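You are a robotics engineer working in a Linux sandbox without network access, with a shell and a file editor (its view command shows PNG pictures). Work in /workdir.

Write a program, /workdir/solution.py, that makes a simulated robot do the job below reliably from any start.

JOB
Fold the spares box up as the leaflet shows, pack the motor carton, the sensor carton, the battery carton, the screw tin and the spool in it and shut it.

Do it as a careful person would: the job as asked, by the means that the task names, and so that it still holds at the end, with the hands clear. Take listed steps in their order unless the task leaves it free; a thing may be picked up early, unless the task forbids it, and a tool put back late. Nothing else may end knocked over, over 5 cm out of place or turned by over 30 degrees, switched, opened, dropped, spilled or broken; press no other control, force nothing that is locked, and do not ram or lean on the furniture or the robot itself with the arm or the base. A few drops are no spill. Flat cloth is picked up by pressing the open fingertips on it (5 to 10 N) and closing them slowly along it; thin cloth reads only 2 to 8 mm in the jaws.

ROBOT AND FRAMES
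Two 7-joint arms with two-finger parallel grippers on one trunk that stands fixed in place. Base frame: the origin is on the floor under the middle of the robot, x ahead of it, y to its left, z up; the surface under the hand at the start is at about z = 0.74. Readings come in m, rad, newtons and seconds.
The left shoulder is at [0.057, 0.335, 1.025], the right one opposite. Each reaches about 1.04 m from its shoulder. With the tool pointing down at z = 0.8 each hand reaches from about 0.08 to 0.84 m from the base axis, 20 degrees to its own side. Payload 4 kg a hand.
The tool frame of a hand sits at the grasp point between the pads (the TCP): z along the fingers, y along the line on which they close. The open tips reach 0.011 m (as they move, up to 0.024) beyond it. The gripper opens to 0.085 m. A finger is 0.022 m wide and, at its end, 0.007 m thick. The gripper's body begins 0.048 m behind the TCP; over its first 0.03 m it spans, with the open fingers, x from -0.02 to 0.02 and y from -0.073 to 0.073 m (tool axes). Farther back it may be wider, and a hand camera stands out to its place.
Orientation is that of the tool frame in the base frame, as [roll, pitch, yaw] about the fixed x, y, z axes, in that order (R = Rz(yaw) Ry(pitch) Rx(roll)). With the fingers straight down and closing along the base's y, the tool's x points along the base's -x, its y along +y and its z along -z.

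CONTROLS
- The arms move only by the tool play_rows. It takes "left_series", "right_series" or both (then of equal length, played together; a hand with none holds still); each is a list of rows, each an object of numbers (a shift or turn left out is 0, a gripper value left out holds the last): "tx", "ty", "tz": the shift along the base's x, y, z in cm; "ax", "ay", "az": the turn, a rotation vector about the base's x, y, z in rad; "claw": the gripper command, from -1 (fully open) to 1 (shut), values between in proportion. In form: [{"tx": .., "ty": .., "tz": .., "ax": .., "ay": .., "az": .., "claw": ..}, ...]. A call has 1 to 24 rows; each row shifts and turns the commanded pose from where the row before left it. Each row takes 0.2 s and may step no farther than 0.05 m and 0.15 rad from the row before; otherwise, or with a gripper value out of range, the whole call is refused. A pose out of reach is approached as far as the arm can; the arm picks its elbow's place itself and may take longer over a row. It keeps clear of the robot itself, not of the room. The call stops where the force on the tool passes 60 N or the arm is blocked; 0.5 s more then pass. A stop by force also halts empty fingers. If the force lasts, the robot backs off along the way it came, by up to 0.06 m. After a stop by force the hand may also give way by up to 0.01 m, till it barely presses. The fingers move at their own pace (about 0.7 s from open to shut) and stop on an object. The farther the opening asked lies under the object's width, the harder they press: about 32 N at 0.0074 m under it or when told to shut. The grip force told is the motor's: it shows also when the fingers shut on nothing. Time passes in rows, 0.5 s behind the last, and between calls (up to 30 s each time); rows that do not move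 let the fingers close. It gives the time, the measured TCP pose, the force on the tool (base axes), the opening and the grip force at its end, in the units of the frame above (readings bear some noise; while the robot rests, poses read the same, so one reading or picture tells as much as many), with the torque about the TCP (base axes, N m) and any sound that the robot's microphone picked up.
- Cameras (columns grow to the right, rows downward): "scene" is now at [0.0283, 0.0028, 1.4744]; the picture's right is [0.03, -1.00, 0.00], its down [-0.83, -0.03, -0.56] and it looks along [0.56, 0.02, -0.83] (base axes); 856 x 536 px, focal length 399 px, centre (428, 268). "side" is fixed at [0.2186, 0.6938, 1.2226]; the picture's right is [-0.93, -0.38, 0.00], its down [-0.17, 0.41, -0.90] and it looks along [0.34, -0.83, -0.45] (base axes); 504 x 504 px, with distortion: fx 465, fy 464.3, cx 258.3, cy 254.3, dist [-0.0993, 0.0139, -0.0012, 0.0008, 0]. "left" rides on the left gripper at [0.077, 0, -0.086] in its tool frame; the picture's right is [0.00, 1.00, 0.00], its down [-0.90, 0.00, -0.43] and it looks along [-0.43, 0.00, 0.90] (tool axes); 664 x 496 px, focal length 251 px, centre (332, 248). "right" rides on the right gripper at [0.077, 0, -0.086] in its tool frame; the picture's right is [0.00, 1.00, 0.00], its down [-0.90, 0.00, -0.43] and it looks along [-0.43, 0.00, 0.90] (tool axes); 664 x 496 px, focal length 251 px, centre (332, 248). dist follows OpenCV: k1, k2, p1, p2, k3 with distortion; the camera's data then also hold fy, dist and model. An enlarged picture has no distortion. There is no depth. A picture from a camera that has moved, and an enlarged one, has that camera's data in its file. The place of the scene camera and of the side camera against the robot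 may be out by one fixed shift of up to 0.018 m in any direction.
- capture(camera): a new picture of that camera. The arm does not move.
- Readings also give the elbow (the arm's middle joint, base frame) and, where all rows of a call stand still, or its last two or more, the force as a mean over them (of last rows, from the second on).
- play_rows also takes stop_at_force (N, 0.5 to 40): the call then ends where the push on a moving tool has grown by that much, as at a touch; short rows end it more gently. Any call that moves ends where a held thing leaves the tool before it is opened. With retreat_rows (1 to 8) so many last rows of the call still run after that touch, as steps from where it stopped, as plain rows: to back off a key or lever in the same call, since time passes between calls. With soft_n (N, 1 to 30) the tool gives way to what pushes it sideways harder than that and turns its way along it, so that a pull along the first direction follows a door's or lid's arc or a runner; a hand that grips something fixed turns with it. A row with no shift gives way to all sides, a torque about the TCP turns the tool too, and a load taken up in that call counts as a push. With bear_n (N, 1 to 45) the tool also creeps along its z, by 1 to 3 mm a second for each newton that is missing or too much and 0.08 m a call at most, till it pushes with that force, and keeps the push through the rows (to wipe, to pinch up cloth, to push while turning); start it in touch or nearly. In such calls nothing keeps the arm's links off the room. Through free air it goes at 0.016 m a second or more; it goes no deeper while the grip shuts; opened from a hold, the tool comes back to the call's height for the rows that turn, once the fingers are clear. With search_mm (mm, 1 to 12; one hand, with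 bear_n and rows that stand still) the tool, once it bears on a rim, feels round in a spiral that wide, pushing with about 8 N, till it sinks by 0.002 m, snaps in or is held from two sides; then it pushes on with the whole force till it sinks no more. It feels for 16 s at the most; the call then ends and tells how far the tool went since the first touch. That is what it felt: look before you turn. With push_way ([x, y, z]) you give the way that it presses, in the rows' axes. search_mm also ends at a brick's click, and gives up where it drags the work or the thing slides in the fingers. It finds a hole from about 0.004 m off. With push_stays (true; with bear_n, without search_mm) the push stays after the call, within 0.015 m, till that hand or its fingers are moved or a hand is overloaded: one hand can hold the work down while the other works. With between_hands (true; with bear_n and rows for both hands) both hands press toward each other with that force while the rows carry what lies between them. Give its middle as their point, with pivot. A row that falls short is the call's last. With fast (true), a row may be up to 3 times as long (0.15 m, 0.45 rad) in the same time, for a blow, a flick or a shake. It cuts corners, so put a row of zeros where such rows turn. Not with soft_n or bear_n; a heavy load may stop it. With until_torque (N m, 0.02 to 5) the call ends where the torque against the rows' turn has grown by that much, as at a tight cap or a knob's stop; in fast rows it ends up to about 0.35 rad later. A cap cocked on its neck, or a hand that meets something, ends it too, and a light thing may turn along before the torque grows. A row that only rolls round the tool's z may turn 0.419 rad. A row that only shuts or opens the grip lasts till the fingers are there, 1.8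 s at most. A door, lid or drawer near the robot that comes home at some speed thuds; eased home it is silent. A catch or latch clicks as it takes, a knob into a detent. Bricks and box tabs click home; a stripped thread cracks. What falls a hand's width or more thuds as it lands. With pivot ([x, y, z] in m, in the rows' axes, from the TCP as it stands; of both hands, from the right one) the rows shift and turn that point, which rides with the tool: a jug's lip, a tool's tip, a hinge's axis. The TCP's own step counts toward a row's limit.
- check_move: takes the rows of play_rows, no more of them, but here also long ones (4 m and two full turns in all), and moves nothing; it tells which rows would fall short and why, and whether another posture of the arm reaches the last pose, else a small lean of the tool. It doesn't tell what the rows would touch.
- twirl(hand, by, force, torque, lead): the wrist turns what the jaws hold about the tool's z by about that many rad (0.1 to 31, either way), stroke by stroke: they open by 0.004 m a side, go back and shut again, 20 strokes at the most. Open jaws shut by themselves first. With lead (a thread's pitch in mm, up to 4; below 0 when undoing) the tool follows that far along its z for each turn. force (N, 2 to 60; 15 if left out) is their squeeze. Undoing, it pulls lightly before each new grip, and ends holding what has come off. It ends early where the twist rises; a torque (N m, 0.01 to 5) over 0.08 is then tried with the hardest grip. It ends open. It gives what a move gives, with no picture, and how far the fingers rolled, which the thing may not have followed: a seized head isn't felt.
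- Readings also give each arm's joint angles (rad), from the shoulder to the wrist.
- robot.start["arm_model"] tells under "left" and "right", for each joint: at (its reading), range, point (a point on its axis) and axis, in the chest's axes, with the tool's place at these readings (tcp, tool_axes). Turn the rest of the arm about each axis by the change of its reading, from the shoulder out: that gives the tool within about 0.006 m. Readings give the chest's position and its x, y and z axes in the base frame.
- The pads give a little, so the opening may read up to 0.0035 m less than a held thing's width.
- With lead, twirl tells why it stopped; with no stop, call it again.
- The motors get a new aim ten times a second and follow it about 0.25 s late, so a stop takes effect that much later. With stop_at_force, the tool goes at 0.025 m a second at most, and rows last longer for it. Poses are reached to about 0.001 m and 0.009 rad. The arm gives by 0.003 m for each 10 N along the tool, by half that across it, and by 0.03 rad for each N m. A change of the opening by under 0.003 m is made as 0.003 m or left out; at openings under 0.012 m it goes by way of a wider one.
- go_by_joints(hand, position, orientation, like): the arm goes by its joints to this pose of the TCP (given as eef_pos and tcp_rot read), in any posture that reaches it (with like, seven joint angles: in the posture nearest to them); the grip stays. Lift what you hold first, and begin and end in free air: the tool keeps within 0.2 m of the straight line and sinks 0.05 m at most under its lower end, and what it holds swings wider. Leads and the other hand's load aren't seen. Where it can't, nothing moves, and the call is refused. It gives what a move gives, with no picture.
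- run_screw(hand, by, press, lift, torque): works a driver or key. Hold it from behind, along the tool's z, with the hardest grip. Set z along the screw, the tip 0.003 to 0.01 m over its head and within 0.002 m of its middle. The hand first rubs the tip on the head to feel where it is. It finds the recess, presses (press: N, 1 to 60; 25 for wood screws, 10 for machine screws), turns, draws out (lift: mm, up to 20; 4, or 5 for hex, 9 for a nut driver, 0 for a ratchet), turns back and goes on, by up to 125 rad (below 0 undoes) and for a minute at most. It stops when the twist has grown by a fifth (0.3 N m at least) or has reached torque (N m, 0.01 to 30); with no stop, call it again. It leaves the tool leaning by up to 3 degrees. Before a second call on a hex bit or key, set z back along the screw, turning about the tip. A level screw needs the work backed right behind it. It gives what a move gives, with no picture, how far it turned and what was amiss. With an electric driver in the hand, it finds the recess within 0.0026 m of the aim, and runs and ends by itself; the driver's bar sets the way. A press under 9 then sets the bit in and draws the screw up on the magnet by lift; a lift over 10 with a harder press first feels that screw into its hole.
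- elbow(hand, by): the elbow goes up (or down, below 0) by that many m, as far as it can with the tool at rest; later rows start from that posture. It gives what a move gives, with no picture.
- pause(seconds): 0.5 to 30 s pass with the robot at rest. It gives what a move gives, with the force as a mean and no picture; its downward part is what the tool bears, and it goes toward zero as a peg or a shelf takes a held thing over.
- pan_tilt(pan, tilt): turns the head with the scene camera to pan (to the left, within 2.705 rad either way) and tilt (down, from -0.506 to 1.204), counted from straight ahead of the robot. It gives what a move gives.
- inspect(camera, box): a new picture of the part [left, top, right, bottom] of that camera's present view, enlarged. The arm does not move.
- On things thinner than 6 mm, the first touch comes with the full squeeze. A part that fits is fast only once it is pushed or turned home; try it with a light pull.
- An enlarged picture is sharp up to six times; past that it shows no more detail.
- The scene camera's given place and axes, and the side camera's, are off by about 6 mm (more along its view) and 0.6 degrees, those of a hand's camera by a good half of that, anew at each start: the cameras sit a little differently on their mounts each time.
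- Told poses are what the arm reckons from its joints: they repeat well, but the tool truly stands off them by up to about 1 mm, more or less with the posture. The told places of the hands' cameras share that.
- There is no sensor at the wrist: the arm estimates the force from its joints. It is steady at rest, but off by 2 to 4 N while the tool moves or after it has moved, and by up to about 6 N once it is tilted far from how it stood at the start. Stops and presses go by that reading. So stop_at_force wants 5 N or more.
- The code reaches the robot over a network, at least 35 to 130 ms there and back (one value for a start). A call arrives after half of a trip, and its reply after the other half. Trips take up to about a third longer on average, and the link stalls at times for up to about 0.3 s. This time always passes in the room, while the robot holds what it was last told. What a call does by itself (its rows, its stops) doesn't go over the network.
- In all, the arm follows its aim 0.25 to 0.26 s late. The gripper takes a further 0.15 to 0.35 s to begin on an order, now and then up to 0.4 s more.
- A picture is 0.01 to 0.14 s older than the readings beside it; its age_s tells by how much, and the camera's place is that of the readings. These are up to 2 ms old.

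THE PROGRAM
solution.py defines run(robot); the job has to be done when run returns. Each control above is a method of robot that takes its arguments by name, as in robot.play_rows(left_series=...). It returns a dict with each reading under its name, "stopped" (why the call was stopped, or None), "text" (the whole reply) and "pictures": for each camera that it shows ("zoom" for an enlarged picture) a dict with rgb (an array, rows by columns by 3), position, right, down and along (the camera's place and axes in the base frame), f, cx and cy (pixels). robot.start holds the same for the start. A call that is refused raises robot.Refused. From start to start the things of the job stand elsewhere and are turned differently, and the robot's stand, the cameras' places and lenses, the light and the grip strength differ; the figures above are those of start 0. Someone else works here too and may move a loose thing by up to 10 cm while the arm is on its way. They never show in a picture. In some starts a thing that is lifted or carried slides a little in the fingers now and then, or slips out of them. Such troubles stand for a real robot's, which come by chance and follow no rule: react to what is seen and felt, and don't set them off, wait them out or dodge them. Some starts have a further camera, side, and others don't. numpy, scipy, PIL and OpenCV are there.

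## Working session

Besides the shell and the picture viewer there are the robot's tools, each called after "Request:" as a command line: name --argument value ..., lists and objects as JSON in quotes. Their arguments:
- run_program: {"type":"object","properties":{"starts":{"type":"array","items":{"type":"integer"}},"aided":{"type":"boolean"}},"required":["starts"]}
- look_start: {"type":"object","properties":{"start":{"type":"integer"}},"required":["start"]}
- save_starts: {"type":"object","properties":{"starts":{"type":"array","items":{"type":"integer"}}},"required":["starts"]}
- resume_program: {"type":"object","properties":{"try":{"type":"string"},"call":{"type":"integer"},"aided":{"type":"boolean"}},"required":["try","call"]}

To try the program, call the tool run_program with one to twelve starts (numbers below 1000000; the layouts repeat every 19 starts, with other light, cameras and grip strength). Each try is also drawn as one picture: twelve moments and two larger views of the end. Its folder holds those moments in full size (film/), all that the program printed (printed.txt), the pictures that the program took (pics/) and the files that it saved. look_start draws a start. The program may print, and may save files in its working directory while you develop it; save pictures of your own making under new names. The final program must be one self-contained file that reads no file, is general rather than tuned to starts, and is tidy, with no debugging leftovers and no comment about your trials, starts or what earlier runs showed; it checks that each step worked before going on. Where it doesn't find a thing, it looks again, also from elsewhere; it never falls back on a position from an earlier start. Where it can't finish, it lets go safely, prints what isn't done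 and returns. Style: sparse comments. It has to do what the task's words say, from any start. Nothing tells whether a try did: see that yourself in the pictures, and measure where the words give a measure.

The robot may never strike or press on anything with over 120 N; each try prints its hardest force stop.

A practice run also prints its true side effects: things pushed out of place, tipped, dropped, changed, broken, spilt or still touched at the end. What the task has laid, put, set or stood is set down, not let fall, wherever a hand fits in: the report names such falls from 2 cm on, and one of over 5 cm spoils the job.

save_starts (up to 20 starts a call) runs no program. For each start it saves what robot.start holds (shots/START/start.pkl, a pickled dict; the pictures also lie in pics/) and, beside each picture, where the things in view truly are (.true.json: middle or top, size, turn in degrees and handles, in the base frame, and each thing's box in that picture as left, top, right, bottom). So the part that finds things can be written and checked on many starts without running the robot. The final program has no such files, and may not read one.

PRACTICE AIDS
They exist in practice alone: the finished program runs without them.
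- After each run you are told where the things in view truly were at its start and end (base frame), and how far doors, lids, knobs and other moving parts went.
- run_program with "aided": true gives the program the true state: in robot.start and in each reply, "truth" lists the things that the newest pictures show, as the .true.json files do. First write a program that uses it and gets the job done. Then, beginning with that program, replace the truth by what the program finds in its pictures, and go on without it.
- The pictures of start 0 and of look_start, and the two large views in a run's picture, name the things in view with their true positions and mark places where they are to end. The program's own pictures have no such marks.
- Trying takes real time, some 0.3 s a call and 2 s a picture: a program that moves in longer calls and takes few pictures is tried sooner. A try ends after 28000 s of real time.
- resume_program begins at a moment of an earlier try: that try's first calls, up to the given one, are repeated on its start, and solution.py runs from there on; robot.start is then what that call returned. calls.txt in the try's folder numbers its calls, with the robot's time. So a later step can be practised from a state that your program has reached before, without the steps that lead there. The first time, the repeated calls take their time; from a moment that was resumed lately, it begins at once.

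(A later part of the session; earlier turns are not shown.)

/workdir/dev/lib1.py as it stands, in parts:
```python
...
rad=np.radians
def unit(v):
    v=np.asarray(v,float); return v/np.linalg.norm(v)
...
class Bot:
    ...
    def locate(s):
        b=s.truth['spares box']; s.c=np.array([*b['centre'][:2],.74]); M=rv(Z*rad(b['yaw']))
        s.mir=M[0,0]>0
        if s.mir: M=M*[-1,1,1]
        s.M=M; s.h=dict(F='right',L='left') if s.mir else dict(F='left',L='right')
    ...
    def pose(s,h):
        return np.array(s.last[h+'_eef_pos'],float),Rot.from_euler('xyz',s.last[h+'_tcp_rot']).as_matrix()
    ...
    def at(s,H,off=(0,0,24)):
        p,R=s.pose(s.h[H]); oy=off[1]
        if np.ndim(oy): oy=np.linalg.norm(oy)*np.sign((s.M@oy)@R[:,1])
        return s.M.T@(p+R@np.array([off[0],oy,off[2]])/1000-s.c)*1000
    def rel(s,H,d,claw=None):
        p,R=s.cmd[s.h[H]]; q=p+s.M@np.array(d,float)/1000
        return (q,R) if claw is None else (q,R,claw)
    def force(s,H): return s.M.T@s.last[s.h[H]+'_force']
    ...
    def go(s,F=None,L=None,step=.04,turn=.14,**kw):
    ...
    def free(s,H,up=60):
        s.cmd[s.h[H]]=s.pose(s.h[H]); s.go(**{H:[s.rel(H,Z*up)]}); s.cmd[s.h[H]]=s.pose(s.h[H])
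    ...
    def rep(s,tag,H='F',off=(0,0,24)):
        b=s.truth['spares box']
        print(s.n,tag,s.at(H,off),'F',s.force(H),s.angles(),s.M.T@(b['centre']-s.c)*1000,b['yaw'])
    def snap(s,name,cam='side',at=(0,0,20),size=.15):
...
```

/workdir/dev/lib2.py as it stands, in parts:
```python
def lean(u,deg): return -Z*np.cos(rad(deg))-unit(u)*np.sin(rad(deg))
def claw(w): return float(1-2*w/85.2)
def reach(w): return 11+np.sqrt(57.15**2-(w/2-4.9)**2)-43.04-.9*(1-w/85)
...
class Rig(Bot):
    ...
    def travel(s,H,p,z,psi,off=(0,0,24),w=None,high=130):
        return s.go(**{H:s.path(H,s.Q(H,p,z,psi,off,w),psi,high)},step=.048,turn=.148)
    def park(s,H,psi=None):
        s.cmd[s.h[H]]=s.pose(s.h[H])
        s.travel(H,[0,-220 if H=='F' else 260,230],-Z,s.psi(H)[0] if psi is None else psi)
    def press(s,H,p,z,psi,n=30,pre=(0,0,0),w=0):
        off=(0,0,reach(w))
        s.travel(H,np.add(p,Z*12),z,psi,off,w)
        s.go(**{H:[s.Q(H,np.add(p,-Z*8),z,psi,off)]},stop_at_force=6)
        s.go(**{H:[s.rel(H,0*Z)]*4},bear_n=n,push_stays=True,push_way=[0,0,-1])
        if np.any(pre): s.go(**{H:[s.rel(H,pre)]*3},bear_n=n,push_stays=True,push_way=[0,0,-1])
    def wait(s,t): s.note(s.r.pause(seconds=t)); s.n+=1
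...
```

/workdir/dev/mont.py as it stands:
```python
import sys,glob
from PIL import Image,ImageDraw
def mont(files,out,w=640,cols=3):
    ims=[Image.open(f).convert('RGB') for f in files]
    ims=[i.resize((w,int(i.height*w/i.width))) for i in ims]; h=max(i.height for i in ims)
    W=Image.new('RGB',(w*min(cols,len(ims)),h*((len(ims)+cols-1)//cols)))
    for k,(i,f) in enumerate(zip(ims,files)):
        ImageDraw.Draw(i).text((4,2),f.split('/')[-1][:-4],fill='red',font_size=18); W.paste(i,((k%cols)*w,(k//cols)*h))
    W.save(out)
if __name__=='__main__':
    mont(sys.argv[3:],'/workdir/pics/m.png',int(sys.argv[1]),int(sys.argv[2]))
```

Request:
resume_program --try "runs/014_start3" --call 91 --aided true

```text
start 3: the program ran to its end; ended at 236 s after 16 calls; force stops 0; side effects: kit box is still touched; kit box front is still touched; picture: runs/016_start3/film.png
truly, at the start (base frame, m): spares box middle [0.549, 0.092, 0.741], turned -168.0 degrees; motor carton middle [0.756, 0.037, 0.75], turned 105.0 degrees; spares box inside top [0.55, 0.091, 0.743], turned -168.0 degrees; sensor carton middle [0.778, 0.203, 0.749], turned 153.0 degrees; battery carton middle [0.803, 0.264, 0.748], turned -177.0 degrees; screw tin middle [0.769, -0.209, 0.748], turned 179.0 degrees; spool middle [0.803, -0.042, 0.749], turned 91.0 degrees; alcohol bottle middle [0.553, -0.308, 0.786], turned -90.0 degrees; spares box right lid wing middle [0.488, -0.125, 0.741], turned to 0.0 degrees (shut 90.0, open 0.0); flux bottle middle [0.492, -0.308, 0.772], turned -90.0 degrees; lens fluid bottle middle [0.435, -0.308, 0.781], turned -90.0 degrees; spares box lid flap middle [0.61, -0.189, 0.741], turned to 0.0 degrees (shut 90.0, open 0.0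); glue remover bottle middle [0.615, -0.308, 0.777], turned -90.0 degrees; spares box lid middle [0.591, -0.1, 0.741], turned to 0.0 degrees (shut 90.0, open 0.0); contact cleaner bottle middle [0.675, -0.308, 0.79], turned -90.0 degrees; spares box right back ear middle [0.458, -0.03, 0.741], turned to 0.0 degrees (shut 90.0, open 0.0)
truly, at the end (base frame, m): spares box middle [0.531, 0.105, 0.741], turned -174.0 degrees; motor carton middle [0.756, 0.037, 0.75], turned 105.0 degrees; spares box inside top [0.531, 0.103, 0.743], turned -174.0 degrees; sensor carton middle [0.778, 0.203, 0.749], turned 153.0 degrees; battery carton middle [0.803, 0.264, 0.748], turned -177.0 degrees; screw tin middle [0.769, -0.209, 0.748], turned 179.0 degrees; spool middle [0.803, -0.042, 0.749], turned 91.0 degrees; spares box inner wall middle [0.524, 0.17, 0.818], turned to 5.2 degrees (shut 90.0, open 0.0); spares box wall top middle [0.523, 0.18, 0.793], turned to 17.7 degrees (shut 90.0, open 0.0); spares box back wall middle [0.542, 0.005, 0.742], turned to 0.1 degrees (shut 90.0, open 0.0); spares box front wall middle [0.523, 0.181, 0.766], turned to 89.8 degrees (shut 90.0, open 0.0); spares box right back ear middle [0.47, 0.024, 0.77], turned to 89.3 degrees (shut 90.0, open 0.0); spares box left back ear middle [0.607, 0.038, 0.769], turned to 86.8 degrees (shut 90.0, open 0.0); spares box right front ear middle [0.457, 0.17, 0.77], turned to 91.3 degrees (shut 90.0, open 0.0); spares box left front ear middle [0.589, 0.184, 0.769], turned to 90.6 degrees (shut 90.0, open 0.0); spares box right side middle [0.436, 0.095, 0.765], turned to 79.8 degrees (shut 90.0, open 0.0)
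truly, parts that move: spares box right lid wing turns from 90 (shut) to 0 (open) degrees: 0 at the start, 0 to 0 on the way, 0 at the end; spares box lid flap turns from 90 (shut) to 0 (open) degrees: 0 at the start, 0 to 0 on the way, 0 at the end; spares box lid turns from 90 (shut) to 0 (open) degrees: 0 at the start, 0 to 0 on the way, 0 at the end; spares box right back ear turns from 90 (shut) to 0 (open) degrees: 0 at the start, 0 to 89.3 on the way, 89.3 at the end; spares box back wall turns from 90 (shut) to 0 (open) degrees: 0.1 at the start, 0.1 to 0.1 on the way, 0.1 at the end; spares box inner wall turns from 90 (shut) to 0 (open) degrees: 2.7 at the start, 2.7 to 9.9 on the way, 5.2 at the end; spares box wall top turns from 90 (shut) to 0 (open) degrees: 15.7 at the start, 15.7 to 32.4 on the way, 17.7 at the end; spares box front wall turns from 90 (shut) to 0 (open) degrees: -0 at the start, -0 to 89.8 on the way, 89.8 at the end
2 under [   0.8 -165.1    7. ] F [ 3.4 -0.7  0.5] iw=3 wt=16 rbe=89 lbe=87 lfe=88 rfe=87 rs=80 [0. 0. 1.] -174.0
3 under [   0.3 -150.1    7.4] F [ 1.  -0.4 -1.3] iw=6 wt=20 fw=4 rbe=89 lbe=87 lfe=88 rfe=87 rs=80 [0. 0. 1.] -174.0
4 under [   0.4 -138.3    7.6] F [ 2.  -1.4 -3.6] iw=7 wt=23 fw=6 rbe=89 lbe=87 lfe=88 rfe=87 rs=80 [0. 0. 1.] -174.0
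5 under [   0.2 -132.1    9.6] F [ 2.7 -7.9  0.2] iw=10 wt=31 fw=4 rbe=89 lbe=87 lfe=88 rfe=87 rs=80 [0. 0. 1.] -174.0
6 under [  -0.3 -128.    11.6] F [  2.4 -15.    0.9] iw=9 wt=32 fw=9 rbe=89 lbe=87 lfe=88 rfe=87 rs=80 [0. 0. 1.] -174.0
9 up [  -1.1 -124.7   18.9] F [  2.6 -18.6   2.6] iw=6 wt=30 fw=18 rbe=89 lbe=87 lfe=88 rfe=87 rs=80 [-0.9  1.1  1. ] -174.0
10 up [  -0.3 -113.3   27.3] F [ 0.7 -9.7  1.5] iw=6 wt=23 fw=36 rbe=89 lbe=87 lfe=88 rfe=87 rs=80 [-0.9  1.1  1. ] -174.0
11 up [   1.2 -102.2   32.8] F [ 3.7 -1.5 -1.3] iw=5 wt=18 fw=52 rbe=89 lbe=87 lfe=88 rfe=87 rs=80 [-0.9  1.1  1. ] -174.0
13 up [  1.1 -92.5  38.2] F [ 1.1 -3.2 -1.5] iw=5 wt=18 fw=67 rbe=89 lbe=87 lfe=88 rfe=87 rs=80 [-0.9  1.1  1. ] -174.0
14 up [  1.1 -82.5  41.5] F [-1.6 -3.1 -0.9] iw=5 wt=18 fw=81 rbe=89 lbe=87 lfe=88 rfe=88 rs=80 [-0.9  1.1  1. ] -174.0
15 up [  0.9 -76.1  41.8] F [ 1.6 -3.2  0.6] iw=5 wt=18 fw=90 rbe=89 lbe=87 lfe=91 rfe=91 rs=80 [-0.9  1.1  1. ] -174.0
```

```bash
cd /workdir && python3 dev/mont.py 600 3 runs/016_start3/a.png runs/016_start3/b.png runs/016_start3/c.png; tail -4 runs/016_start3/calls.txt
```

```text
104 233.6 s play_rows
105 234.5 s play_rows
106 235.5 s play_rows
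107 235.5 s inspect
```

View /workdir/pics/m.png

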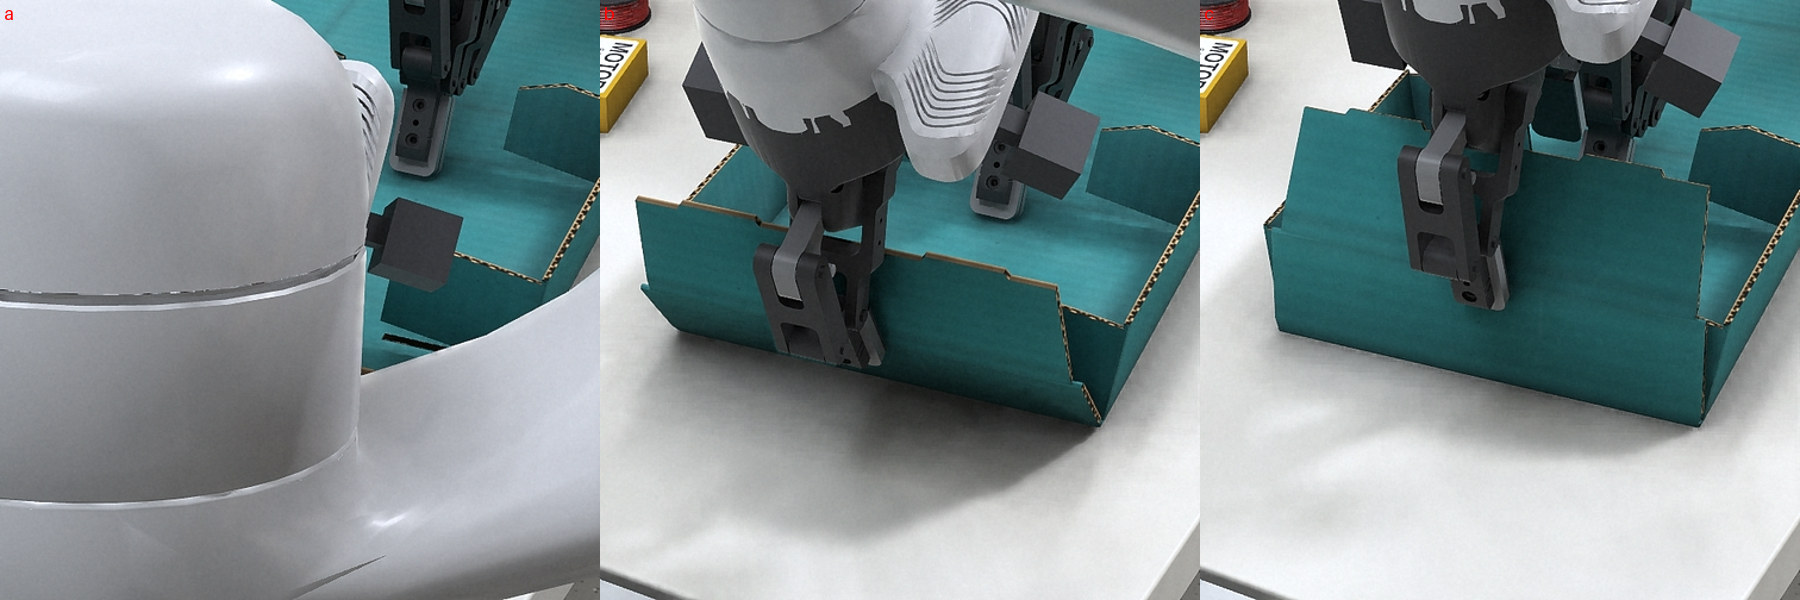

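```bash
cd /workdir && cat > dev/e9.py <<'EOF'
def run(robot):
    B=Rig(robot); B.cmd['left']=B.pose('left')
    u=-Y; nose=(0,u*42.5,11)
    Q=lambda s,h,lam:B.Q('F',u*s+Z*h,lean(u,lam),0,nose)
    B.wait(6)
    B.go(F=[Q(95,40,20),Q(115,35,20),Q(135,40,20),Q(145,110,25)],step=.015); B.rep('free','F',nose)
    def K(s,h,w,lam): return B.Q('F',u*s+Z*h,lean(u,lam),0,(0,-u*w/2,reach(w)),w)
    B.go(F=[K(100,135,60,25),K(150,125,60,25),K(150,76,60,25)])
    for k in ((115,77,60,25),(90,81,60,25),(66,80,60,25),(48,69,60,25),(40,51,58,25),(41,41,45,22),(48,29,34,17),(56,22,24,10),(62,19,16,4),(68,17,9,0),(68,17,0,0)):
        B.go(F=[K(*k)]*2,step=.007); B.rep('over','F',(0,-u*k[2]/2,reach(k[2]))); print('   w',B.last['left_width'],B.last['left_finger_force'])
        if k[0] in(48,62): B.snap('c%d'%k[1],at=(0,-80,40),size=.12)
    B.wait(3)
    B.go(F=[B.rel('F',0*Z,claw(40))]*4); B.rep('open')
    B.free('F',70); B.rep('end')
    B.snap('d',at=(0,-80,40),size=.12)
EOF
cat dev/lib1.py dev/lib2.py dev/e9.py > solution.py
```

```text
(no output)
```

Request:
resume_program --try "runs/016_start3" --call 106 --aided true

```text
start 3: the program ran to its end; ended at 269 s after 22 calls; force stops 0; side effects: kit box is still touched; picture: runs/017_start3/film.png
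truly, at the start (base frame, m): spares box middle [0.549, 0.092, 0.741], turned -168.0 degrees; motor carton middle [0.756, 0.037, 0.75], turned 105.0 degrees; spares box inside top [0.55, 0.091, 0.743], turned -168.0 degrees; sensor carton middle [0.778, 0.203, 0.749], turned 153.0 degrees; battery carton middle [0.803, 0.264, 0.748], turned -177.0 degrees; screw tin middle [0.769, -0.209, 0.748], turned 179.0 degrees; spool middle [0.803, -0.042, 0.749], turned 91.0 degrees; alcohol bottle middle [0.553, -0.308, 0.786], turned -90.0 degrees; spares box right lid wing middle [0.488, -0.125, 0.741], turned to 0.0 degrees (shut 90.0, open 0.0); flux bottle middle [0.492, -0.308, 0.772], turned -90.0 degrees; lens fluid bottle middle [0.435, -0.308, 0.781], turned -90.0 degrees; spares box lid flap middle [0.61, -0.189, 0.741], turned to 0.0 degrees (shut 90.0, open 0.0); glue remover bottle middle [0.615, -0.308, 0.777], turned -90.0 degrees; spares box lid middle [0.591, -0.1, 0.741], turned to 0.0 degrees (shut 90.0, open 0.0); contact cleaner bottle middle [0.675, -0.308, 0.79], turned -90.0 degrees; spares box right back ear middle [0.458, -0.03, 0.741], turned to 0.0 degrees (shut 90.0, open 0.0)
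truly, at the end (base frame, m): spares box middle [0.532, 0.106, 0.741], turned -174.0 degrees; motor carton middle [0.756, 0.037, 0.75], turned 105.0 degrees; spares box inside top [0.532, 0.104, 0.743], turned -174.0 degrees; sensor carton middle [0.778, 0.203, 0.749], turned 153.0 degrees; battery carton middle [0.803, 0.264, 0.748], turned -177.0 degrees; screw tin middle [0.769, -0.209, 0.748], turned 179.0 degrees; spool middle [0.803, -0.042, 0.749], turned 91.0 degrees; spares box back wall middle [0.543, 0.006, 0.742], turned to 0.0 degrees (shut 90.0, open 0.0); spares box inner wall middle [0.523, 0.19, 0.797], turned to 69.3 degrees (shut 90.0, open 0.0); spares box right back ear middle [0.473, 0.026, 0.768], turned to 89.3 degrees (shut 90.0, open 0.0); spares box left back ear middle [0.607, 0.039, 0.769], turned to 86.8 degrees (shut 90.0, open 0.0); spares box wall top middle [0.52, 0.211, 0.783], turned to 32.5 degrees (shut 90.0, open 0.0); spares box front wall middle [0.522, 0.197, 0.761], turned to 52.7 degrees (shut 90.0, open 0.0); spares box right front ear middle [0.459, 0.173, 0.769], turned to 87.4 degrees (shut 90.0, open 0.0); spares box left front ear middle [0.589, 0.187, 0.769], turned to 87.6 degrees (shut 90.0, open 0.0); spares box right side middle [0.438, 0.096, 0.766], turned to 83.7 degrees (shut 90.0, open 0.0)
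truly, parts that move: spares box right lid wing turns from 90 (shut) to 0 (open) degrees: 0 at the start, 0 to 0 on the way, 0 at the end; spares box lid flap turns from 90 (shut) to 0 (open) degrees: 0 at the start, 0 to 0 on the way, 0 at the end; spares box lid turns from 90 (shut) to 0 (open) degrees: 0 at the start, -0.1 to 0 on the way, -0.1 at the end; spares box right back ear turns from 90 (shut) to 0 (open) degrees: 0 at the start, 0 to 89.3 on the way, 89.3 at the end; spares box back wall turns from 90 (shut) to 0 (open) degrees: 0.1 at the start, 0 to 0.1 on the way, 0 at the end; spares box inner wall turns from 90 (shut) to 0 (open) degrees: 2.7 at the start, 2.7 to 121.4 on the way, 69.3 at the end; spares box wall top turns from 90 (shut) to 0 (open) degrees: 15.7 at the start, 15.7 to 59.1 on the way, 32.5 at the end; spares box front wall turns from 90 (shut) to 0 (open) degrees: -0 at the start, -0 to 92.3 on the way, 52.7 at the end
2 free [  -0.2 -142.7  110.6] F [ 2.4  0.2 -2.1] iw=5 wt=18 fw=50 rbe=89 lbe=87 ~rfe=92 ~lfe=91 rs=80 ls=82 [-0.1 -1.   1. ] -174.0
4 over [   0.2 -113.    76.9] F [ 1.4  0.4 -1.1] iw=5 wt=18 fw=62 rbe=89 lbe=87 rfe=87 lfe=88 rs=80 ~ls=82 [-0.1 -1.   1. ] -174.0
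   w 0.0605 0.1
5 over [ -0.3 -88.4  81.4] F [ 1.2 -0.  -1.4] iw=5 wt=20 fw=77 rbe=89 lbe=87 rfe=87 lfe=88 rs=80 ~ls=82 [-0.1 -1.   1. ] -174.0
   w 0.0605 0.1
6 over [  0.1 -64.   80.7] F [ 0.2 -2.7 -0.1] iw=7 wt=24 fw=91 rbe=89 lbe=87 rfe=93 lfe=92 rs=80 ~ls=82 [-0.1 -1.   1. ] -174.0
   w 0.0599 0.0
7 over [  0.1 -45.8  70.3] F [ 2.4 -4.6  4.3] iw=14 wt=41 fw=92 rbe=89 lbe=87 rfe=102 lfe=107 rs=80 ~ls=82 [-0.1 -1.   1. ] -174.0
   w 0.0613 0.8
10 over [ -0.1 -36.2  56.4] F [ 4.2 -2.3 10.7] iw=28 wt=53 fw=92 rbe=89 lbe=87 rfe=105 lfe=106 rs=82 ~ls=82 [-1.1 -0.9  1. ] -174.0
   w 0.0608 4.6
11 over [ -0.2 -36.1  48.9] F [ 5.7  1.7 14.5] iw=54 wt=44 fw=92 rbe=89 lbe=87 rfe=103 lfe=103 rs=83 ~ls=82 [-1.1 -0.9  1. ] -174.0
   w 0.0489 7.4
12 over [ -0.3 -45.3  30.2] F [ 1.4 -1.3  3.9] iw=78 wt=53 fw=91 rbe=89 lbe=87 rfe=93 lfe=93 rs=86 ~ls=82 [-1.1 -0.9  1. ] -174.0
   w 0.0351 2.4
14 over [ -0.4 -54.6  23.2] F [-0.1 -0.2  3. ] iw=96 wt=53 fw=88 rbe=89 lbe=87 rfe=89 lfe=89 rs=86 ~ls=82 [-1.1 -0.9  1. ] -174.0
   w 0.0265 6.2
15 over [ -0.7 -62.   20.1] F [-0.1 -2.7  1. ] iw=109 wt=53 fw=89 rbe=89 lbe=87 rfe=90 lfe=90 rs=87 ~ls=82 [-1.1 -0.9  1. ] -174.0
   w 0.0189 9.2
17 over [ -0.3 -69.1  18.3] F [ 1.8 -5.1  4. ] iw=120 wt=55 fw=90 rbe=89 lbe=87 rfe=90 lfe=90 rs=88 ~ls=82 [-1.1 -0.9  1. ] -174.0
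   w 0.0111 7.5
18 over [ -0.5 -74.4  18.3] F [  4.5 -11.3   4.4] iw=121 wt=58 fw=91 rbe=89 lbe=87 rfe=90 lfe=90 rs=88 ~ls=82 [-1.1 -0.9  1. ] -174.0
   w 0.0092 19.7
20 open [ -1.1 -73.4  19.1] F [ 1.1  1.8 -1.4] iw=103 wt=48 fw=88 rbe=89 lbe=87 rfe=89 lfe=89 rs=88 ~ls=82 [-1.1 -0.9  1. ] -174.0
21 end [ -0.1 -66.   87.1] F [ 0.5  0.7 -2.7] iw=69 wt=32 fw=53 rbe=89 lbe=87 rfe=87 lfe=88 rs=84 ~ls=82 [-1.1 -0.9  1. ] -174.0
```

```bash
cd /workdir && python3 dev/mont.py 600 3 runs/017_start3/c69.png runs/017_start3/c19.png runs/017_start3/d.png; tail -24 runs/017_start3/calls.txt
```

```text
105 234.5 s play_rows
106 235.5 s play_rows
107 242.0 s pause
108 244.9 s play_rows
109 246.5 s play_rows
110 248.4 s play_rows
111 250.0 s play_rows
112 251.6 s play_rows
113 253.1 s play_rows
114 253.2 s capture
115 253.3 s inspect
116 254.8 s play_rows
117 255.7 s play_rows
118 257.2 s play_rows
119 257.3 s inspect
120 258.9 s play_rows
121 260.3 s play_rows
122 260.4 s inspect
123 261.5 s play_rows
124 262.5 s play_rows
125 266.0 s pause
126 268.2 s play_rows
127 269.3 s play_rows
128 269.4 s inspect
```

View /workdir/pics/m.png

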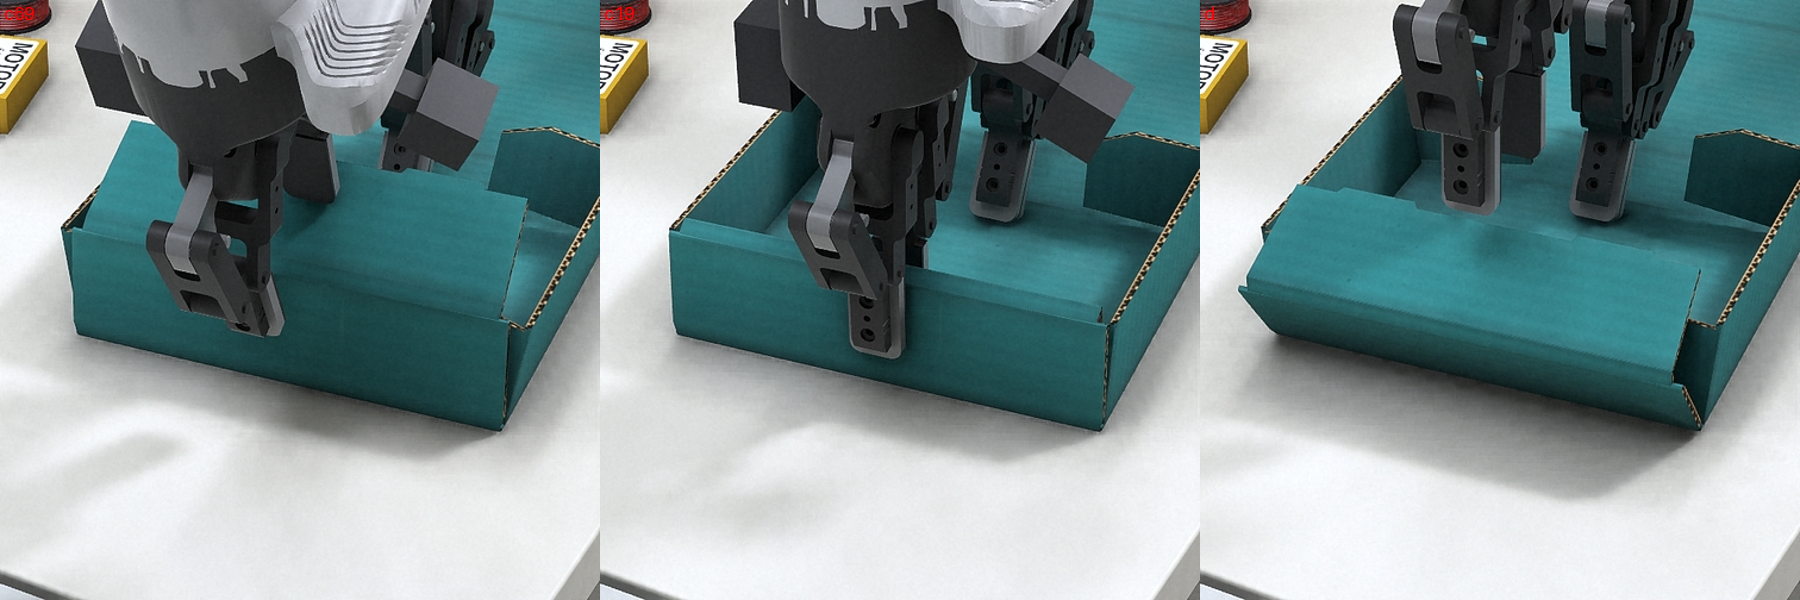

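```bash
cd /workdir && cat > dev/e10.py <<'EOF'
def run(robot):
    B=Rig(robot); B.cmd['left']=B.pose('left')
    u=-Y
    def K(s,h,w): return B.Q('F',u*s+Z*h,-Z,0,(0,0,24),w)
    for k in ((73.5,18,0),(73.5,14,0),(73.5,11,0),(73.5,8,0),(73.5,5,0)):
        B.go(F=[K(*k)]*2,step=.007); B.rep('down','F'); print('   w',B.last['left_width'],B.last['left_finger_force'])
    B.wait(3)
    B.go(F=[B.rel('F',0*Z,claw(40))]*4); B.rep('open')
    B.free('F',70); B.rep('end')
    B.snap('d',at=(0,-80,40),size=.12)
EOF
cat dev/lib1.py dev/lib2.py dev/e10.py > solution.py
```

```text
(no output)
```

Request:
resume_program --try "runs/017_start3" --call 124 --aided true

```text
start 3: the program ran to its end; ended at 276 s after 10 calls; force stops 0; side effects: kit box is still touched; picture: runs/018_start3/film.png
truly, at the start (base frame, m): spares box middle [0.549, 0.092, 0.741], turned -168.0 degrees; motor carton middle [0.756, 0.037, 0.75], turned 105.0 degrees; spares box inside top [0.55, 0.091, 0.743], turned -168.0 degrees; sensor carton middle [0.778, 0.203, 0.749], turned 153.0 degrees; battery carton middle [0.803, 0.264, 0.748], turned -177.0 degrees; screw tin middle [0.769, -0.209, 0.748], turned 179.0 degrees; spool middle [0.803, -0.042, 0.749], turned 91.0 degrees; alcohol bottle middle [0.553, -0.308, 0.786], turned -90.0 degrees; spares box right lid wing middle [0.488, -0.125, 0.741], turned to 0.0 degrees (shut 90.0, open 0.0); flux bottle middle [0.492, -0.308, 0.772], turned -90.0 degrees; lens fluid bottle middle [0.435, -0.308, 0.781], turned -90.0 degrees; spares box lid flap middle [0.61, -0.189, 0.741], turned to 0.0 degrees (shut 90.0, open 0.0); glue remover bottle middle [0.615, -0.308, 0.777], turned -90.0 degrees; spares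 box lid middle [0.591, -0.1, 0.741], turned to 0.0 degrees (shut 90.0, open 0.0); contact cleaner bottle middle [0.675, -0.308, 0.79], turned -90.0 degrees; spares box right back ear middle [0.458, -0.03, 0.741], turned to 0.0 degrees (shut 90.0, open 0.0)
truly, at the end (base frame, m): spares box middle [0.532, 0.106, 0.741], turned -174.0 degrees; motor carton middle [0.756, 0.037, 0.75], turned 105.0 degrees; spares box inside top [0.532, 0.104, 0.743], turned -174.0 degrees; sensor carton middle [0.778, 0.203, 0.749], turned 153.0 degrees; battery carton middle [0.803, 0.264, 0.748], turned -177.0 degrees; screw tin middle [0.769, -0.209, 0.748], turned 179.0 degrees; spool middle [0.803, -0.042, 0.749], turned 91.0 degrees; spares box back wall middle [0.543, 0.006, 0.742], turned to 0.0 degrees (shut 90.0, open 0.0); spares box inner wall middle [0.523, 0.19, 0.796], turned to 69.5 degrees (shut 90.0, open 0.0); spares box right back ear middle [0.473, 0.026, 0.768], turned to 89.3 degrees (shut 90.0, open 0.0); spares box wall top middle [0.521, 0.211, 0.783], turned to 34.1 degrees (shut 90.0, open 0.0); spares box left back ear middle [0.608, 0.039, 0.769], turned to 86.8 degrees (shut 90.0, open 0.0); spares box front wall middle [0.522, 0.197, 0.761], turned to 52.7 degrees (shut 90.0, open 0.0); spares box right front ear middle [0.459, 0.173, 0.769], turned to 87.4 degrees (shut 90.0, open 0.0); spares box left front ear middle [0.589, 0.187, 0.769], turned to 87.6 degrees (shut 90.0, open 0.0); spares box right side middle [0.438, 0.096, 0.766], turned to 83.7 degrees (shut 90.0, open 0.0)
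truly, parts that move: spares box right lid wing turns from 90 (shut) to 0 (open) degrees: 0 at the start, 0 to 0 on the way, 0 at the end; spares box lid flap turns from 90 (shut) to 0 (open) degrees: 0 at the start, 0 to 0 on the way, 0 at the end; spares box lid turns from 90 (shut) to 0 (open) degrees: 0 at the start, -0.1 to 0 on the way, -0.1 at the end; spares box right back ear turns from 90 (shut) to 0 (open) degrees: 0 at the start, 0 to 89.3 on the way, 89.3 at the end; spares box inner wall turns from 90 (shut) to 0 (open) degrees: 5.2 at the start, 5.1 to 121.4 on the way, 69.5 at the end; spares box wall top turns from 90 (shut) to 0 (open) degrees: 17.7 at the start, 17.7 to 60.7 on the way, 34.1 at the end; spares box back wall turns from 90 (shut) to 0 (open) degrees: 0.1 at the start, 0 to 0.1 on the way, 0 at the end; spares box front wall turns from 90 (shut) to 0 (open) degrees: 89.8 at the start, 50.5 to 92.3 on the way, 52.7 at the end
1 down [  0.5 -73.3  18.4] F [  5.6 -11.4   5.4] wt=59 iw=120 fw=91 rbe=89 rfe=90 lfe=90 lbe=87 rs=88 [0. 0. 1.] -174.0
   w 0.0092 19.4
2 down [  0.5 -73.2  18.4] F [  6.  -12.5  12.9] wt=59 iw=120 fw=90 rbe=89 rfe=90 lfe=90 lbe=87 rs=88 [0. 0. 1.] -174.0
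   w 0.0092 19.0
3 down [  0.4 -73.1  18.3] F [  7.7 -13.5  19.1] wt=60 iw=120 fw=90 rbe=89 rfe=90 lfe=90 lbe=87 rs=88 [0. 0. 1.] -174.0
   w 0.0092 19.8
4 down [ -0.2 -73.1  16.7] F [  9.  -14.1  22.3] wt=60 iw=119 fw=90 rbe=89 rfe=90 lfe=90 lbe=87 rs=88 [0. 0. 1.] -174.0
   w 0.0092 19.6
5 down [ -0.8 -73.1  14.3] F [  9.7 -13.8  23. ] wt=60 iw=119 fw=90 rbe=89 rfe=90 lfe=90 lbe=87 rs=88 [0. 0. 1.] -174.0
   w 0.0092 19.8
7 open [ -0.6 -72.9  14.4] F [3.6 1.  0.1] wt=50 iw=104 fw=88 rbe=89 rfe=89 lfe=89 lbe=87 rs=88 [0. 0. 1.] -174.0
8 end [  0.7 -64.9  73. ] F [ 0.1  1.9 -1.5] wt=34 iw=70 fw=53 rbe=89 rfe=87 lfe=88 lbe=87 rs=84 [0. 0. 1.] -174.0
```

```bash
cd /workdir && sed -n '/^def run/,$p' runs/014_start3/solution.py; cat > dev/e11.py <<'EOF'
def front(B):
    u=-Y; nose=(0,u*42.5,11)
    B.press('L',[0,30,3],lean(Y,30),0,36,pre=u*6); B.locate()
    Q=lambda s,h,lam:B.Q('F',u*s+Z*h,lean(u,lam),0,nose)
    def arc(c,a,r,lam,off=1.5):
        a=rad(a); return Q(c[0]+r*np.cos(a)+off*np.sin(a),c[1]+r*np.sin(a)-off*np.cos(a),lam)
    B.travel('F',u*184+Z*10,lean(u,3),0,nose,85)
    B.go(F=[Q(184,-5,3)],stop_at_force=6); z0=B.at('F',nose)[2]
    way=[Q(s,z0-1,3) for s in(175,168,162)]+[Q(s,z0+h,3) for s,h in((162,5),(161,12),(158,24),(152,36),(145,42))]
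    B.go(F=way); B.rep('lifted','F',nose); B.wait(1)
    B.go(F=[Q(190,40,38),Q(190,7,38)]); B.rep('free','F',nose); B.locate()
    B.go(F=[Q(168,7,38)],step=.012)
    for a,r in((25,42),(45,42),(65,41),(85,40),(105,38),(120,37),(135,36)):
        B.go(F=[arc((124.6,5),a,r,38)],step=.012); B.rep('pre','F',nose)
    B.wait(5)
    B.go(F=[arc((124.6,5),a,42,38) for a in(110,80,50,25)]+[Q(150,5,30)],step=.02); B.rep('free','F',nose); B.locate()
    for k in((130,5,30),(122,5,30),(116,5,30)):
        B.go(F=[Q(*k)],step=.007); B.rep('push','F',nose)
    for a,lam in((12,30),(22,32),(35,36),(50,40),(65,45),(80,48),(91,50)):
        B.go(F=[arc((76.7,1.5),a,40,lam)],step=.007); B.rep('up','F',nose)
    def K(h,w,lam): return B.Q('F',u*78+Z*h,lean(u,lam),0,(0,u*w/2,reach(w)),w)
    for k in((42,72,50),(42,58,50),(42,46,50),(42,46,29),(36,46,21),(28,43,13),(22,37,6),(17,28,0),(14,18,0),(14,10,0)):
        B.go(F=[K(*k)]*2,step=.007,turn=.08); B.rep('over','F',(0,u*k[1]/2,reach(k[1]))); print('   w',B.last['left_width'],B.last['left_finger_force'])
        if k[0]==36: B.snap('c',at=(0,-80,40),size=.12)
    B.go(F=[B.rel('F',0*Z,1)]*3); B.rep('pinch'); B.wait(2)
    B.go(F=[B.rel('F',0*Z,claw(40))]*4); B.rep('open')
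    B.free('F',70); B.rep('end')
    B.snap('d',at=(0,-80,40),size=.12)
def run(robot):
    B=Rig(robot); front(B)
EOF
cat dev/lib1.py dev/lib2.py dev/e11.py > solution.py
```

```text
def run(robot):
    B=Rig(robot)
    u=-Y; nose=(0,u*42.5,11)
    B.press('L',[0,55,3],lean(Y,30),0,30,pre=u*3); B.locate()
    z=lean(u,3); Q=lambda s,h:B.Q('F',u*s+Z*h,z,0,nose)
    B.travel('F',u*184+Z*10,z,0,nose,85)
    B.go(F=[Q(184,-5)],stop_at_force=6); z0=B.at('F',nose)[2]
    B.go(F=[Q(176,z0-1),Q(169,z0-1)]); B.rep('push','F',nose)
    for s,h in ((168,5),(167,12),(163,23),(156,35),(147,45),(135,53),(120,60),(105,64)):
        B.go(F=[Q(s,h)],step=.007); B.rep('lift','F',nose)
    B.snap('a',at=(0,-80,30),size=.12); B.wait(3)
    B.go(F=[Q(130,55),Q(175,40)],step=.012); B.rep('free','F',nose)
    B.snap('b',at=(0,-80,30),size=.12)
```

Request:
resume_program --try "runs/013_start3" --call 71 --aided true

```text
start 3: the program ran to its end; ended at 257 s after 46 calls; force stops 0; side effects: kit box is still touched; picture: runs/019_start3/film.png
truly, at the start (base frame, m): spares box middle [0.549, 0.092, 0.741], turned -168.0 degrees; motor carton middle [0.756, 0.037, 0.75], turned 105.0 degrees; spares box inside top [0.55, 0.091, 0.743], turned -168.0 degrees; sensor carton middle [0.778, 0.203, 0.749], turned 153.0 degrees; battery carton middle [0.803, 0.264, 0.748], turned -177.0 degrees; screw tin middle [0.769, -0.209, 0.748], turned 179.0 degrees; spool middle [0.803, -0.042, 0.749], turned 91.0 degrees; alcohol bottle middle [0.553, -0.308, 0.786], turned -90.0 degrees; spares box right lid wing middle [0.488, -0.125, 0.741], turned to 0.0 degrees (shut 90.0, open 0.0); flux bottle middle [0.492, -0.308, 0.772], turned -90.0 degrees; lens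 fluid bottle middle [0.435, -0.308, 0.781], turned -90.0 degrees; spares box lid flap middle [0.61, -0.189, 0.741], turned to 0.0 degrees (shut 90.0, open 0.0); glue remover bottle middle [0.615, -0.308, 0.777], turned -90.0 degrees; spares box lid middle [0.591, -0.1, 0.741], turned to 0.0 degrees (shut 90.0, open 0.0); contact cleaner bottle middle [0.675, -0.308, 0.79], turned -90.0 degrees; spares box right back ear middle [0.458, -0.03, 0.741], turned to 0.0 degrees (shut 90.0, open 0.0)
truly, at the end (base frame, m): spares box middle [0.531, 0.108, 0.741], turned -174.0 degrees; motor carton middle [0.756, 0.037, 0.75], turned 105.0 degrees; spares box inside top [0.532, 0.107, 0.743], turned -174.0 degrees; sensor carton middle [0.778, 0.203, 0.749], turned 153.0 degrees; battery carton middle [0.803, 0.264, 0.748], turned -177.0 degrees; screw tin middle [0.769, -0.209, 0.748], turned 179.0 degrees; spool middle [0.803, -0.042, 0.749], turned 91.0 degrees; spares box inner wall middle [0.522, 0.194, 0.796], turned to 72.0 degrees (shut 90.0, open 0.0); spares box back wall middle [0.542, 0.008, 0.742], turned to 0.0 degrees (shut 90.0, open 0.0); spares box wall top middle [0.52, 0.214, 0.783], turned to 30.2 degrees (shut 90.0, open 0.0); spares box right back ear middle [0.472, 0.028, 0.768], turned to 89.3 degrees (shut 90.0, open 0.0); spares box left back ear middle [0.607, 0.041, 0.769], turned to 86.8 degrees (shut 90.0, open 0.0); spares box front wall middle [0.522, 0.199, 0.761], turned to 52.0 degrees (shut 90.0, open 0.0); spares box right front ear middle [0.459, 0.175, 0.769], turned to 87.4 degrees (shut 90.0, open 0.0); spares box right side middle [0.438, 0.098, 0.766], turned to 83.8 degrees (shut 90.0, open 0.0); spares box left front ear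 middle [0.589, 0.189, 0.769], turned to 87.6 degrees (shut 90.0, open 0.0)
truly, parts that move: spares box right lid wing turns from 90 (shut) to 0 (open) degrees: 0 at the start, 0 to 0 on the way, 0 at the end; spares box lid flap turns from 90 (shut) to 0 (open) degrees: 0 at the start, 0 to 0 on the way, 0 at the end; spares box lid turns from 90 (shut) to 0 (open) degrees: 0 at the start, -0.1 to 0 on the way, -0.1 at the end; spares box right back ear turns from 90 (shut) to 0 (open) degrees: 0 at the start, 0 to 89.4 on the way, 89.3 at the end; spares box inner wall turns from 90 (shut) to 0 (open) degrees: -0 at the start, -0 to 122.3 on the way, 72 at the end; spares box wall top turns from 90 (shut) to 0 (open) degrees: 0 at the start, 0 to 58.8 on the way, 30.2 at the end; spares box right front ear turns from 90 (shut) to 0 (open) degrees: 87.4 at the start, 87.4 to 90 on the way, 87.4 at the end; spares box left front ear turns from 90 (shut) to 0 (open) degrees: 87.6 at the start, 87.5 to 90 on the way, 87.6 at the end
4.0
25 up [  -0.4 -123.8   25.2] F [  5.5 -18.8   4.1] iw=86 wt=15 rfe=87 lfe=88 rbe=89 lbe=87 ~rs=80 ls=82 fw=22 [-0.9  1.1  1. ] -174.0
26 up [  -0.7 -117.1   36.2] F [  5.1 -20.9  12.4] iw=86 wt=15 rfe=87 lfe=88 rbe=89 lbe=87 ~rs=80 ls=82 fw=35 [-0.9  1.1  1. ] -174.0
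27 up [  0.2 -95.8  37.4] F [-0.6 -2.7 -0.2] iw=71 wt=8 rfe=87 lfe=88 rbe=89 lbe=87 ~rs=80 ls=82 fw=64 [-0.9  1.1  1. ] -174.0
28 up [ -0.  -86.8  39.6] F [ 0.9 -3.4  1.3] iw=71 wt=8 rfe=87 lfe=88 rbe=89 lbe=87 ~rs=80 ls=82 fw=73 [-0.9  1.1  1. ] -174.0
29 up [  0.6 -78.7  40.9] F [ 2.5 -2.4 -0.5] iw=71 wt=8 rfe=88 lfe=89 rbe=89 lbe=87 ~rs=80 ls=82 fw=85 [-0.9  1.1  1. ] -174.0
30 over [  0.5 -77.9  40.7] F [2.9 0.6 0.1] iw=71 wt=8 rfe=89 lfe=89 rbe=89 lbe=87 ~rs=80 ls=82 fw=86 [-0.9  1.1  1. ] -174.0
   w 0.0729 1.3
31 over [  0.3 -78.2  40.9] F [ 1.5 -0.6  0.1] iw=71 wt=8 rfe=89 lfe=89 rbe=89 lbe=87 ~rs=80 ls=82 fw=86 [-0.9  1.1  1. ] -174.0
   w 0.0583 1.7
32 over [  0.6 -78.1  41.2] F [ 1.9  0.2 -0.9] iw=71 wt=8 rfe=89 lfe=89 rbe=89 lbe=87 ~rs=80 ls=82 fw=86 [-0.9  1.1  1. ] -174.0
   w 0.0467 1.5
33 over [  1.  -78.1  41.6] F [ 2.  -0.9 -0.8] iw=74 wt=8 rfe=89 lfe=89 rbe=89 lbe=87 ~rs=80 ls=82 fw=87 [-0.9  1.1  1. ] -174.0
   w 0.0467 1.0
34 over [  1.3 -77.2  35.4] F [ 1.8 -0.9  1.7] iw=88 wt=10 rfe=89 lfe=89 rbe=89 lbe=87 ~rs=80 ls=82 fw=88 [-0.9  1.1  1. ] -174.0
   w 0.0467 0.6
37 over [  1.4 -77.4  28.5] F [ 2.4 -1.5  2.1] iw=103 wt=13 rfe=90 lfe=90 rbe=89 lbe=87 rs=82 ~ls=82 fw=89 [-0.9  1.1  1. ] -174.0
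   w 0.0432 1.4
38 over [  1.1 -76.6  25.8] F [5.7 0.  9.2] iw=110 wt=17 rfe=90 lfe=90 rbe=89 lbe=87 rs=83 ~ls=82 fw=89 [-1.   0.1  1. ] -174.0
   w 0.0397 7.8
39 over [  1.2 -75.5  23.8] F [ 4.5  0.6 12.6] iw=115 wt=24 rfe=90 lfe=90 rbe=89 lbe=87 rs=84 ~ls=82 fw=89 [-1.   0.1  1. ] -174.0
   w 0.0327 13.4
40 over [  0.8 -72.5  20.4] F [ 3.8  7.2 12.3] iw=117 wt=30 rfe=90 lfe=90 rbe=89 lbe=87 rs=85 ~ls=82 fw=90 [-1.   0.1  1. ] -174.0
   w 0.0284 22.3
41 over [  0.6 -71.8  18.7] F [0.3 7.7 8.3] iw=119 wt=38 rfe=90 lfe=90 rbe=89 lbe=87 rs=86 ~ls=82 fw=90 [-1.   0.1  1. ] -174.0
   w 0.0219 23.9
42 pinch [  0.7 -73.1  14.8] F [-0.4  2.5  1.4] iw=122 wt=57 rfe=90 lfe=90 rbe=89 lbe=87 rs=88 ~ls=82 fw=91 [-1.   0.1  1. ] -174.0
44 open [  1.5 -71.6  14.1] F [ 2.3  3.1 -1.2] iw=107 wt=45 rfe=89 lfe=89 rbe=89 lbe=87 rs=88 ~ls=82 fw=88 [-1.   0.1  1. ] -174.0
45 end [  0.9 -73.3  84. ] F [ 0.4 -0.1 -3.5] iw=72 wt=30 rfe=87 ~lfe=89 rbe=89 lbe=87 rs=84 ls=82 fw=52 [-1.   0.1  1. ] -174.0
```

```bash
cd /workdir && head -16 runs/019_start3/printed.txt | sed 's/rfe=.*ls=82//'
```

```text
7 lifted [  -0.4 -149.7   44.3] F [ 1.8 -7.7  7.3] iw=47 wt=19  [-0.1 -1.   1. ] -174.0
9 free [  -0.2 -189.6    6.1] F [ 1.1 -0.8  0.2] iw=22 wt=5 ~ [-0.1 -1.   1. ] -174.0
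11 pre [   0.2 -162.1   20.2] F [ 1.3 -1.4 -2.7] iw=24 wt=7  fw=3 [0. 0. 1.] -174.0
12 pre [   0.6 -154.7   32.4] F [ 0.3 -0.3 -0.1] iw=31 wt=10  fw=7 [-1.   0.1  1. ] -174.0
13 pre [   0.8 -144.4   40.7] F [ 0.6 -4.7  0.2] iw=39 wt=15  fw=10 [-1.   0.1  1. ] -174.0
14 pre [   0.5 -131.5   44.6] F [ 1.4 -7.4  2.3] iw=56 wt=20  fw=11 [-1.1 -0.9  1. ] -174.0
15 pre [   0.3 -117.3   41.3] F [ 2.7 -4.2  1.9] iw=84 wt=21  fw=10 [-1.1 -0.9  1. ] -174.0
16 pre [   0.4 -109.4   37.4] F [ 1.5 -5.5  2.7] iw=101 wt=21  fw=11 [-1.1 -0.9  1. ] -174.0
17 pre [   0.5 -101.6   31.4] F [ 1.3 -2.6  3.5] iw=120 wt=20  fw=6 [-1.1 -0.9  1. ] -174.0
19 free [   0.8 -149.9    3.9] F [ 1.7  0.2 -1.3] iw=70 wt=8  fw=1 [-1.1 -0.9  1. ] -174.0
20 push [   1.1 -132.1    3.3] F [ 3.1 -5.5  0.4] iw=70 wt=8  [0. 0. 1.] -174.0
21 push [   1.  -131.2    3.7] F [  2.9 -16.3   0.7] iw=77 wt=10  [0. 0. 1.] -174.0
22 push [   0.6 -130.5    3.8] F [  2.5 -22.2   1.1] iw=85 wt=11  [0. 0. 1.] -174.0
23 up [   0.1 -130.1    6.4] F [  4.1 -20.3  -0.4] iw=86 wt=12  fw=3 [0. 0. 1.] -174.0
24 up [  -0.1 -128.1   14.7] F [  3.9 -19.7   0.6] iw=86 wt=13  fw=11 [-0.9  1.1  1. ] -174.0
25 up [  -0.4 -123.8   25.2] F [  5.5 -18.8   4.1] iw=86 wt=15  fw=22 [-0.9  1.1  1. ] -174.0
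```

```bash
cd /workdir
cat > dev/e12.py <<'EOF'
def run(robot):
    B=Rig(robot)
    B.go(F=[B.rel('F',0*Z,claw(11))]*4); B.rep('ease'); print('   w',B.last['left_width'],B.last['left_finger_force'])
    B.free('L',60)
    B.park('L',270)
    z=unit(-Z+.55*X-.3*Y)
    B.travel('L',[-70,-71,75],z,270,w=0); B.rep('above','L')
    B.snap('a',at=(0,-80,60),size=.15)
    for h in(56,52,49,46,43,40,37):
        B.go(L=[B.Q('L',[-70,-71,h],z,270)]*2,step=.007); B.rep('press','L'); print('   w',B.last['left_width'],B.last['left_finger_force'],B.force('F'))
    B.go(F=[B.rel('F',0*Z,1)]*3); B.rep('pinch'); B.wait(2)
    B.free('L',30);
    B.go(F=[B.rel('F',0*Z,claw(40))]*4); B.rep('open')
    B.free('F',70); B.rep('end')
    B.snap('d',at=(0,-80,40),size=.12)
EOF
cat dev/lib1.py dev/lib2.py dev/e12.py > solution.py; tail -6 runs/019_start3/calls.txt
```

```text
112 249.2 s play_rows
113 251.0 s play_rows
114 253.6 s pause
115 255.6 s play_rows
116 256.5 s play_rows
117 256.6 s inspect
```

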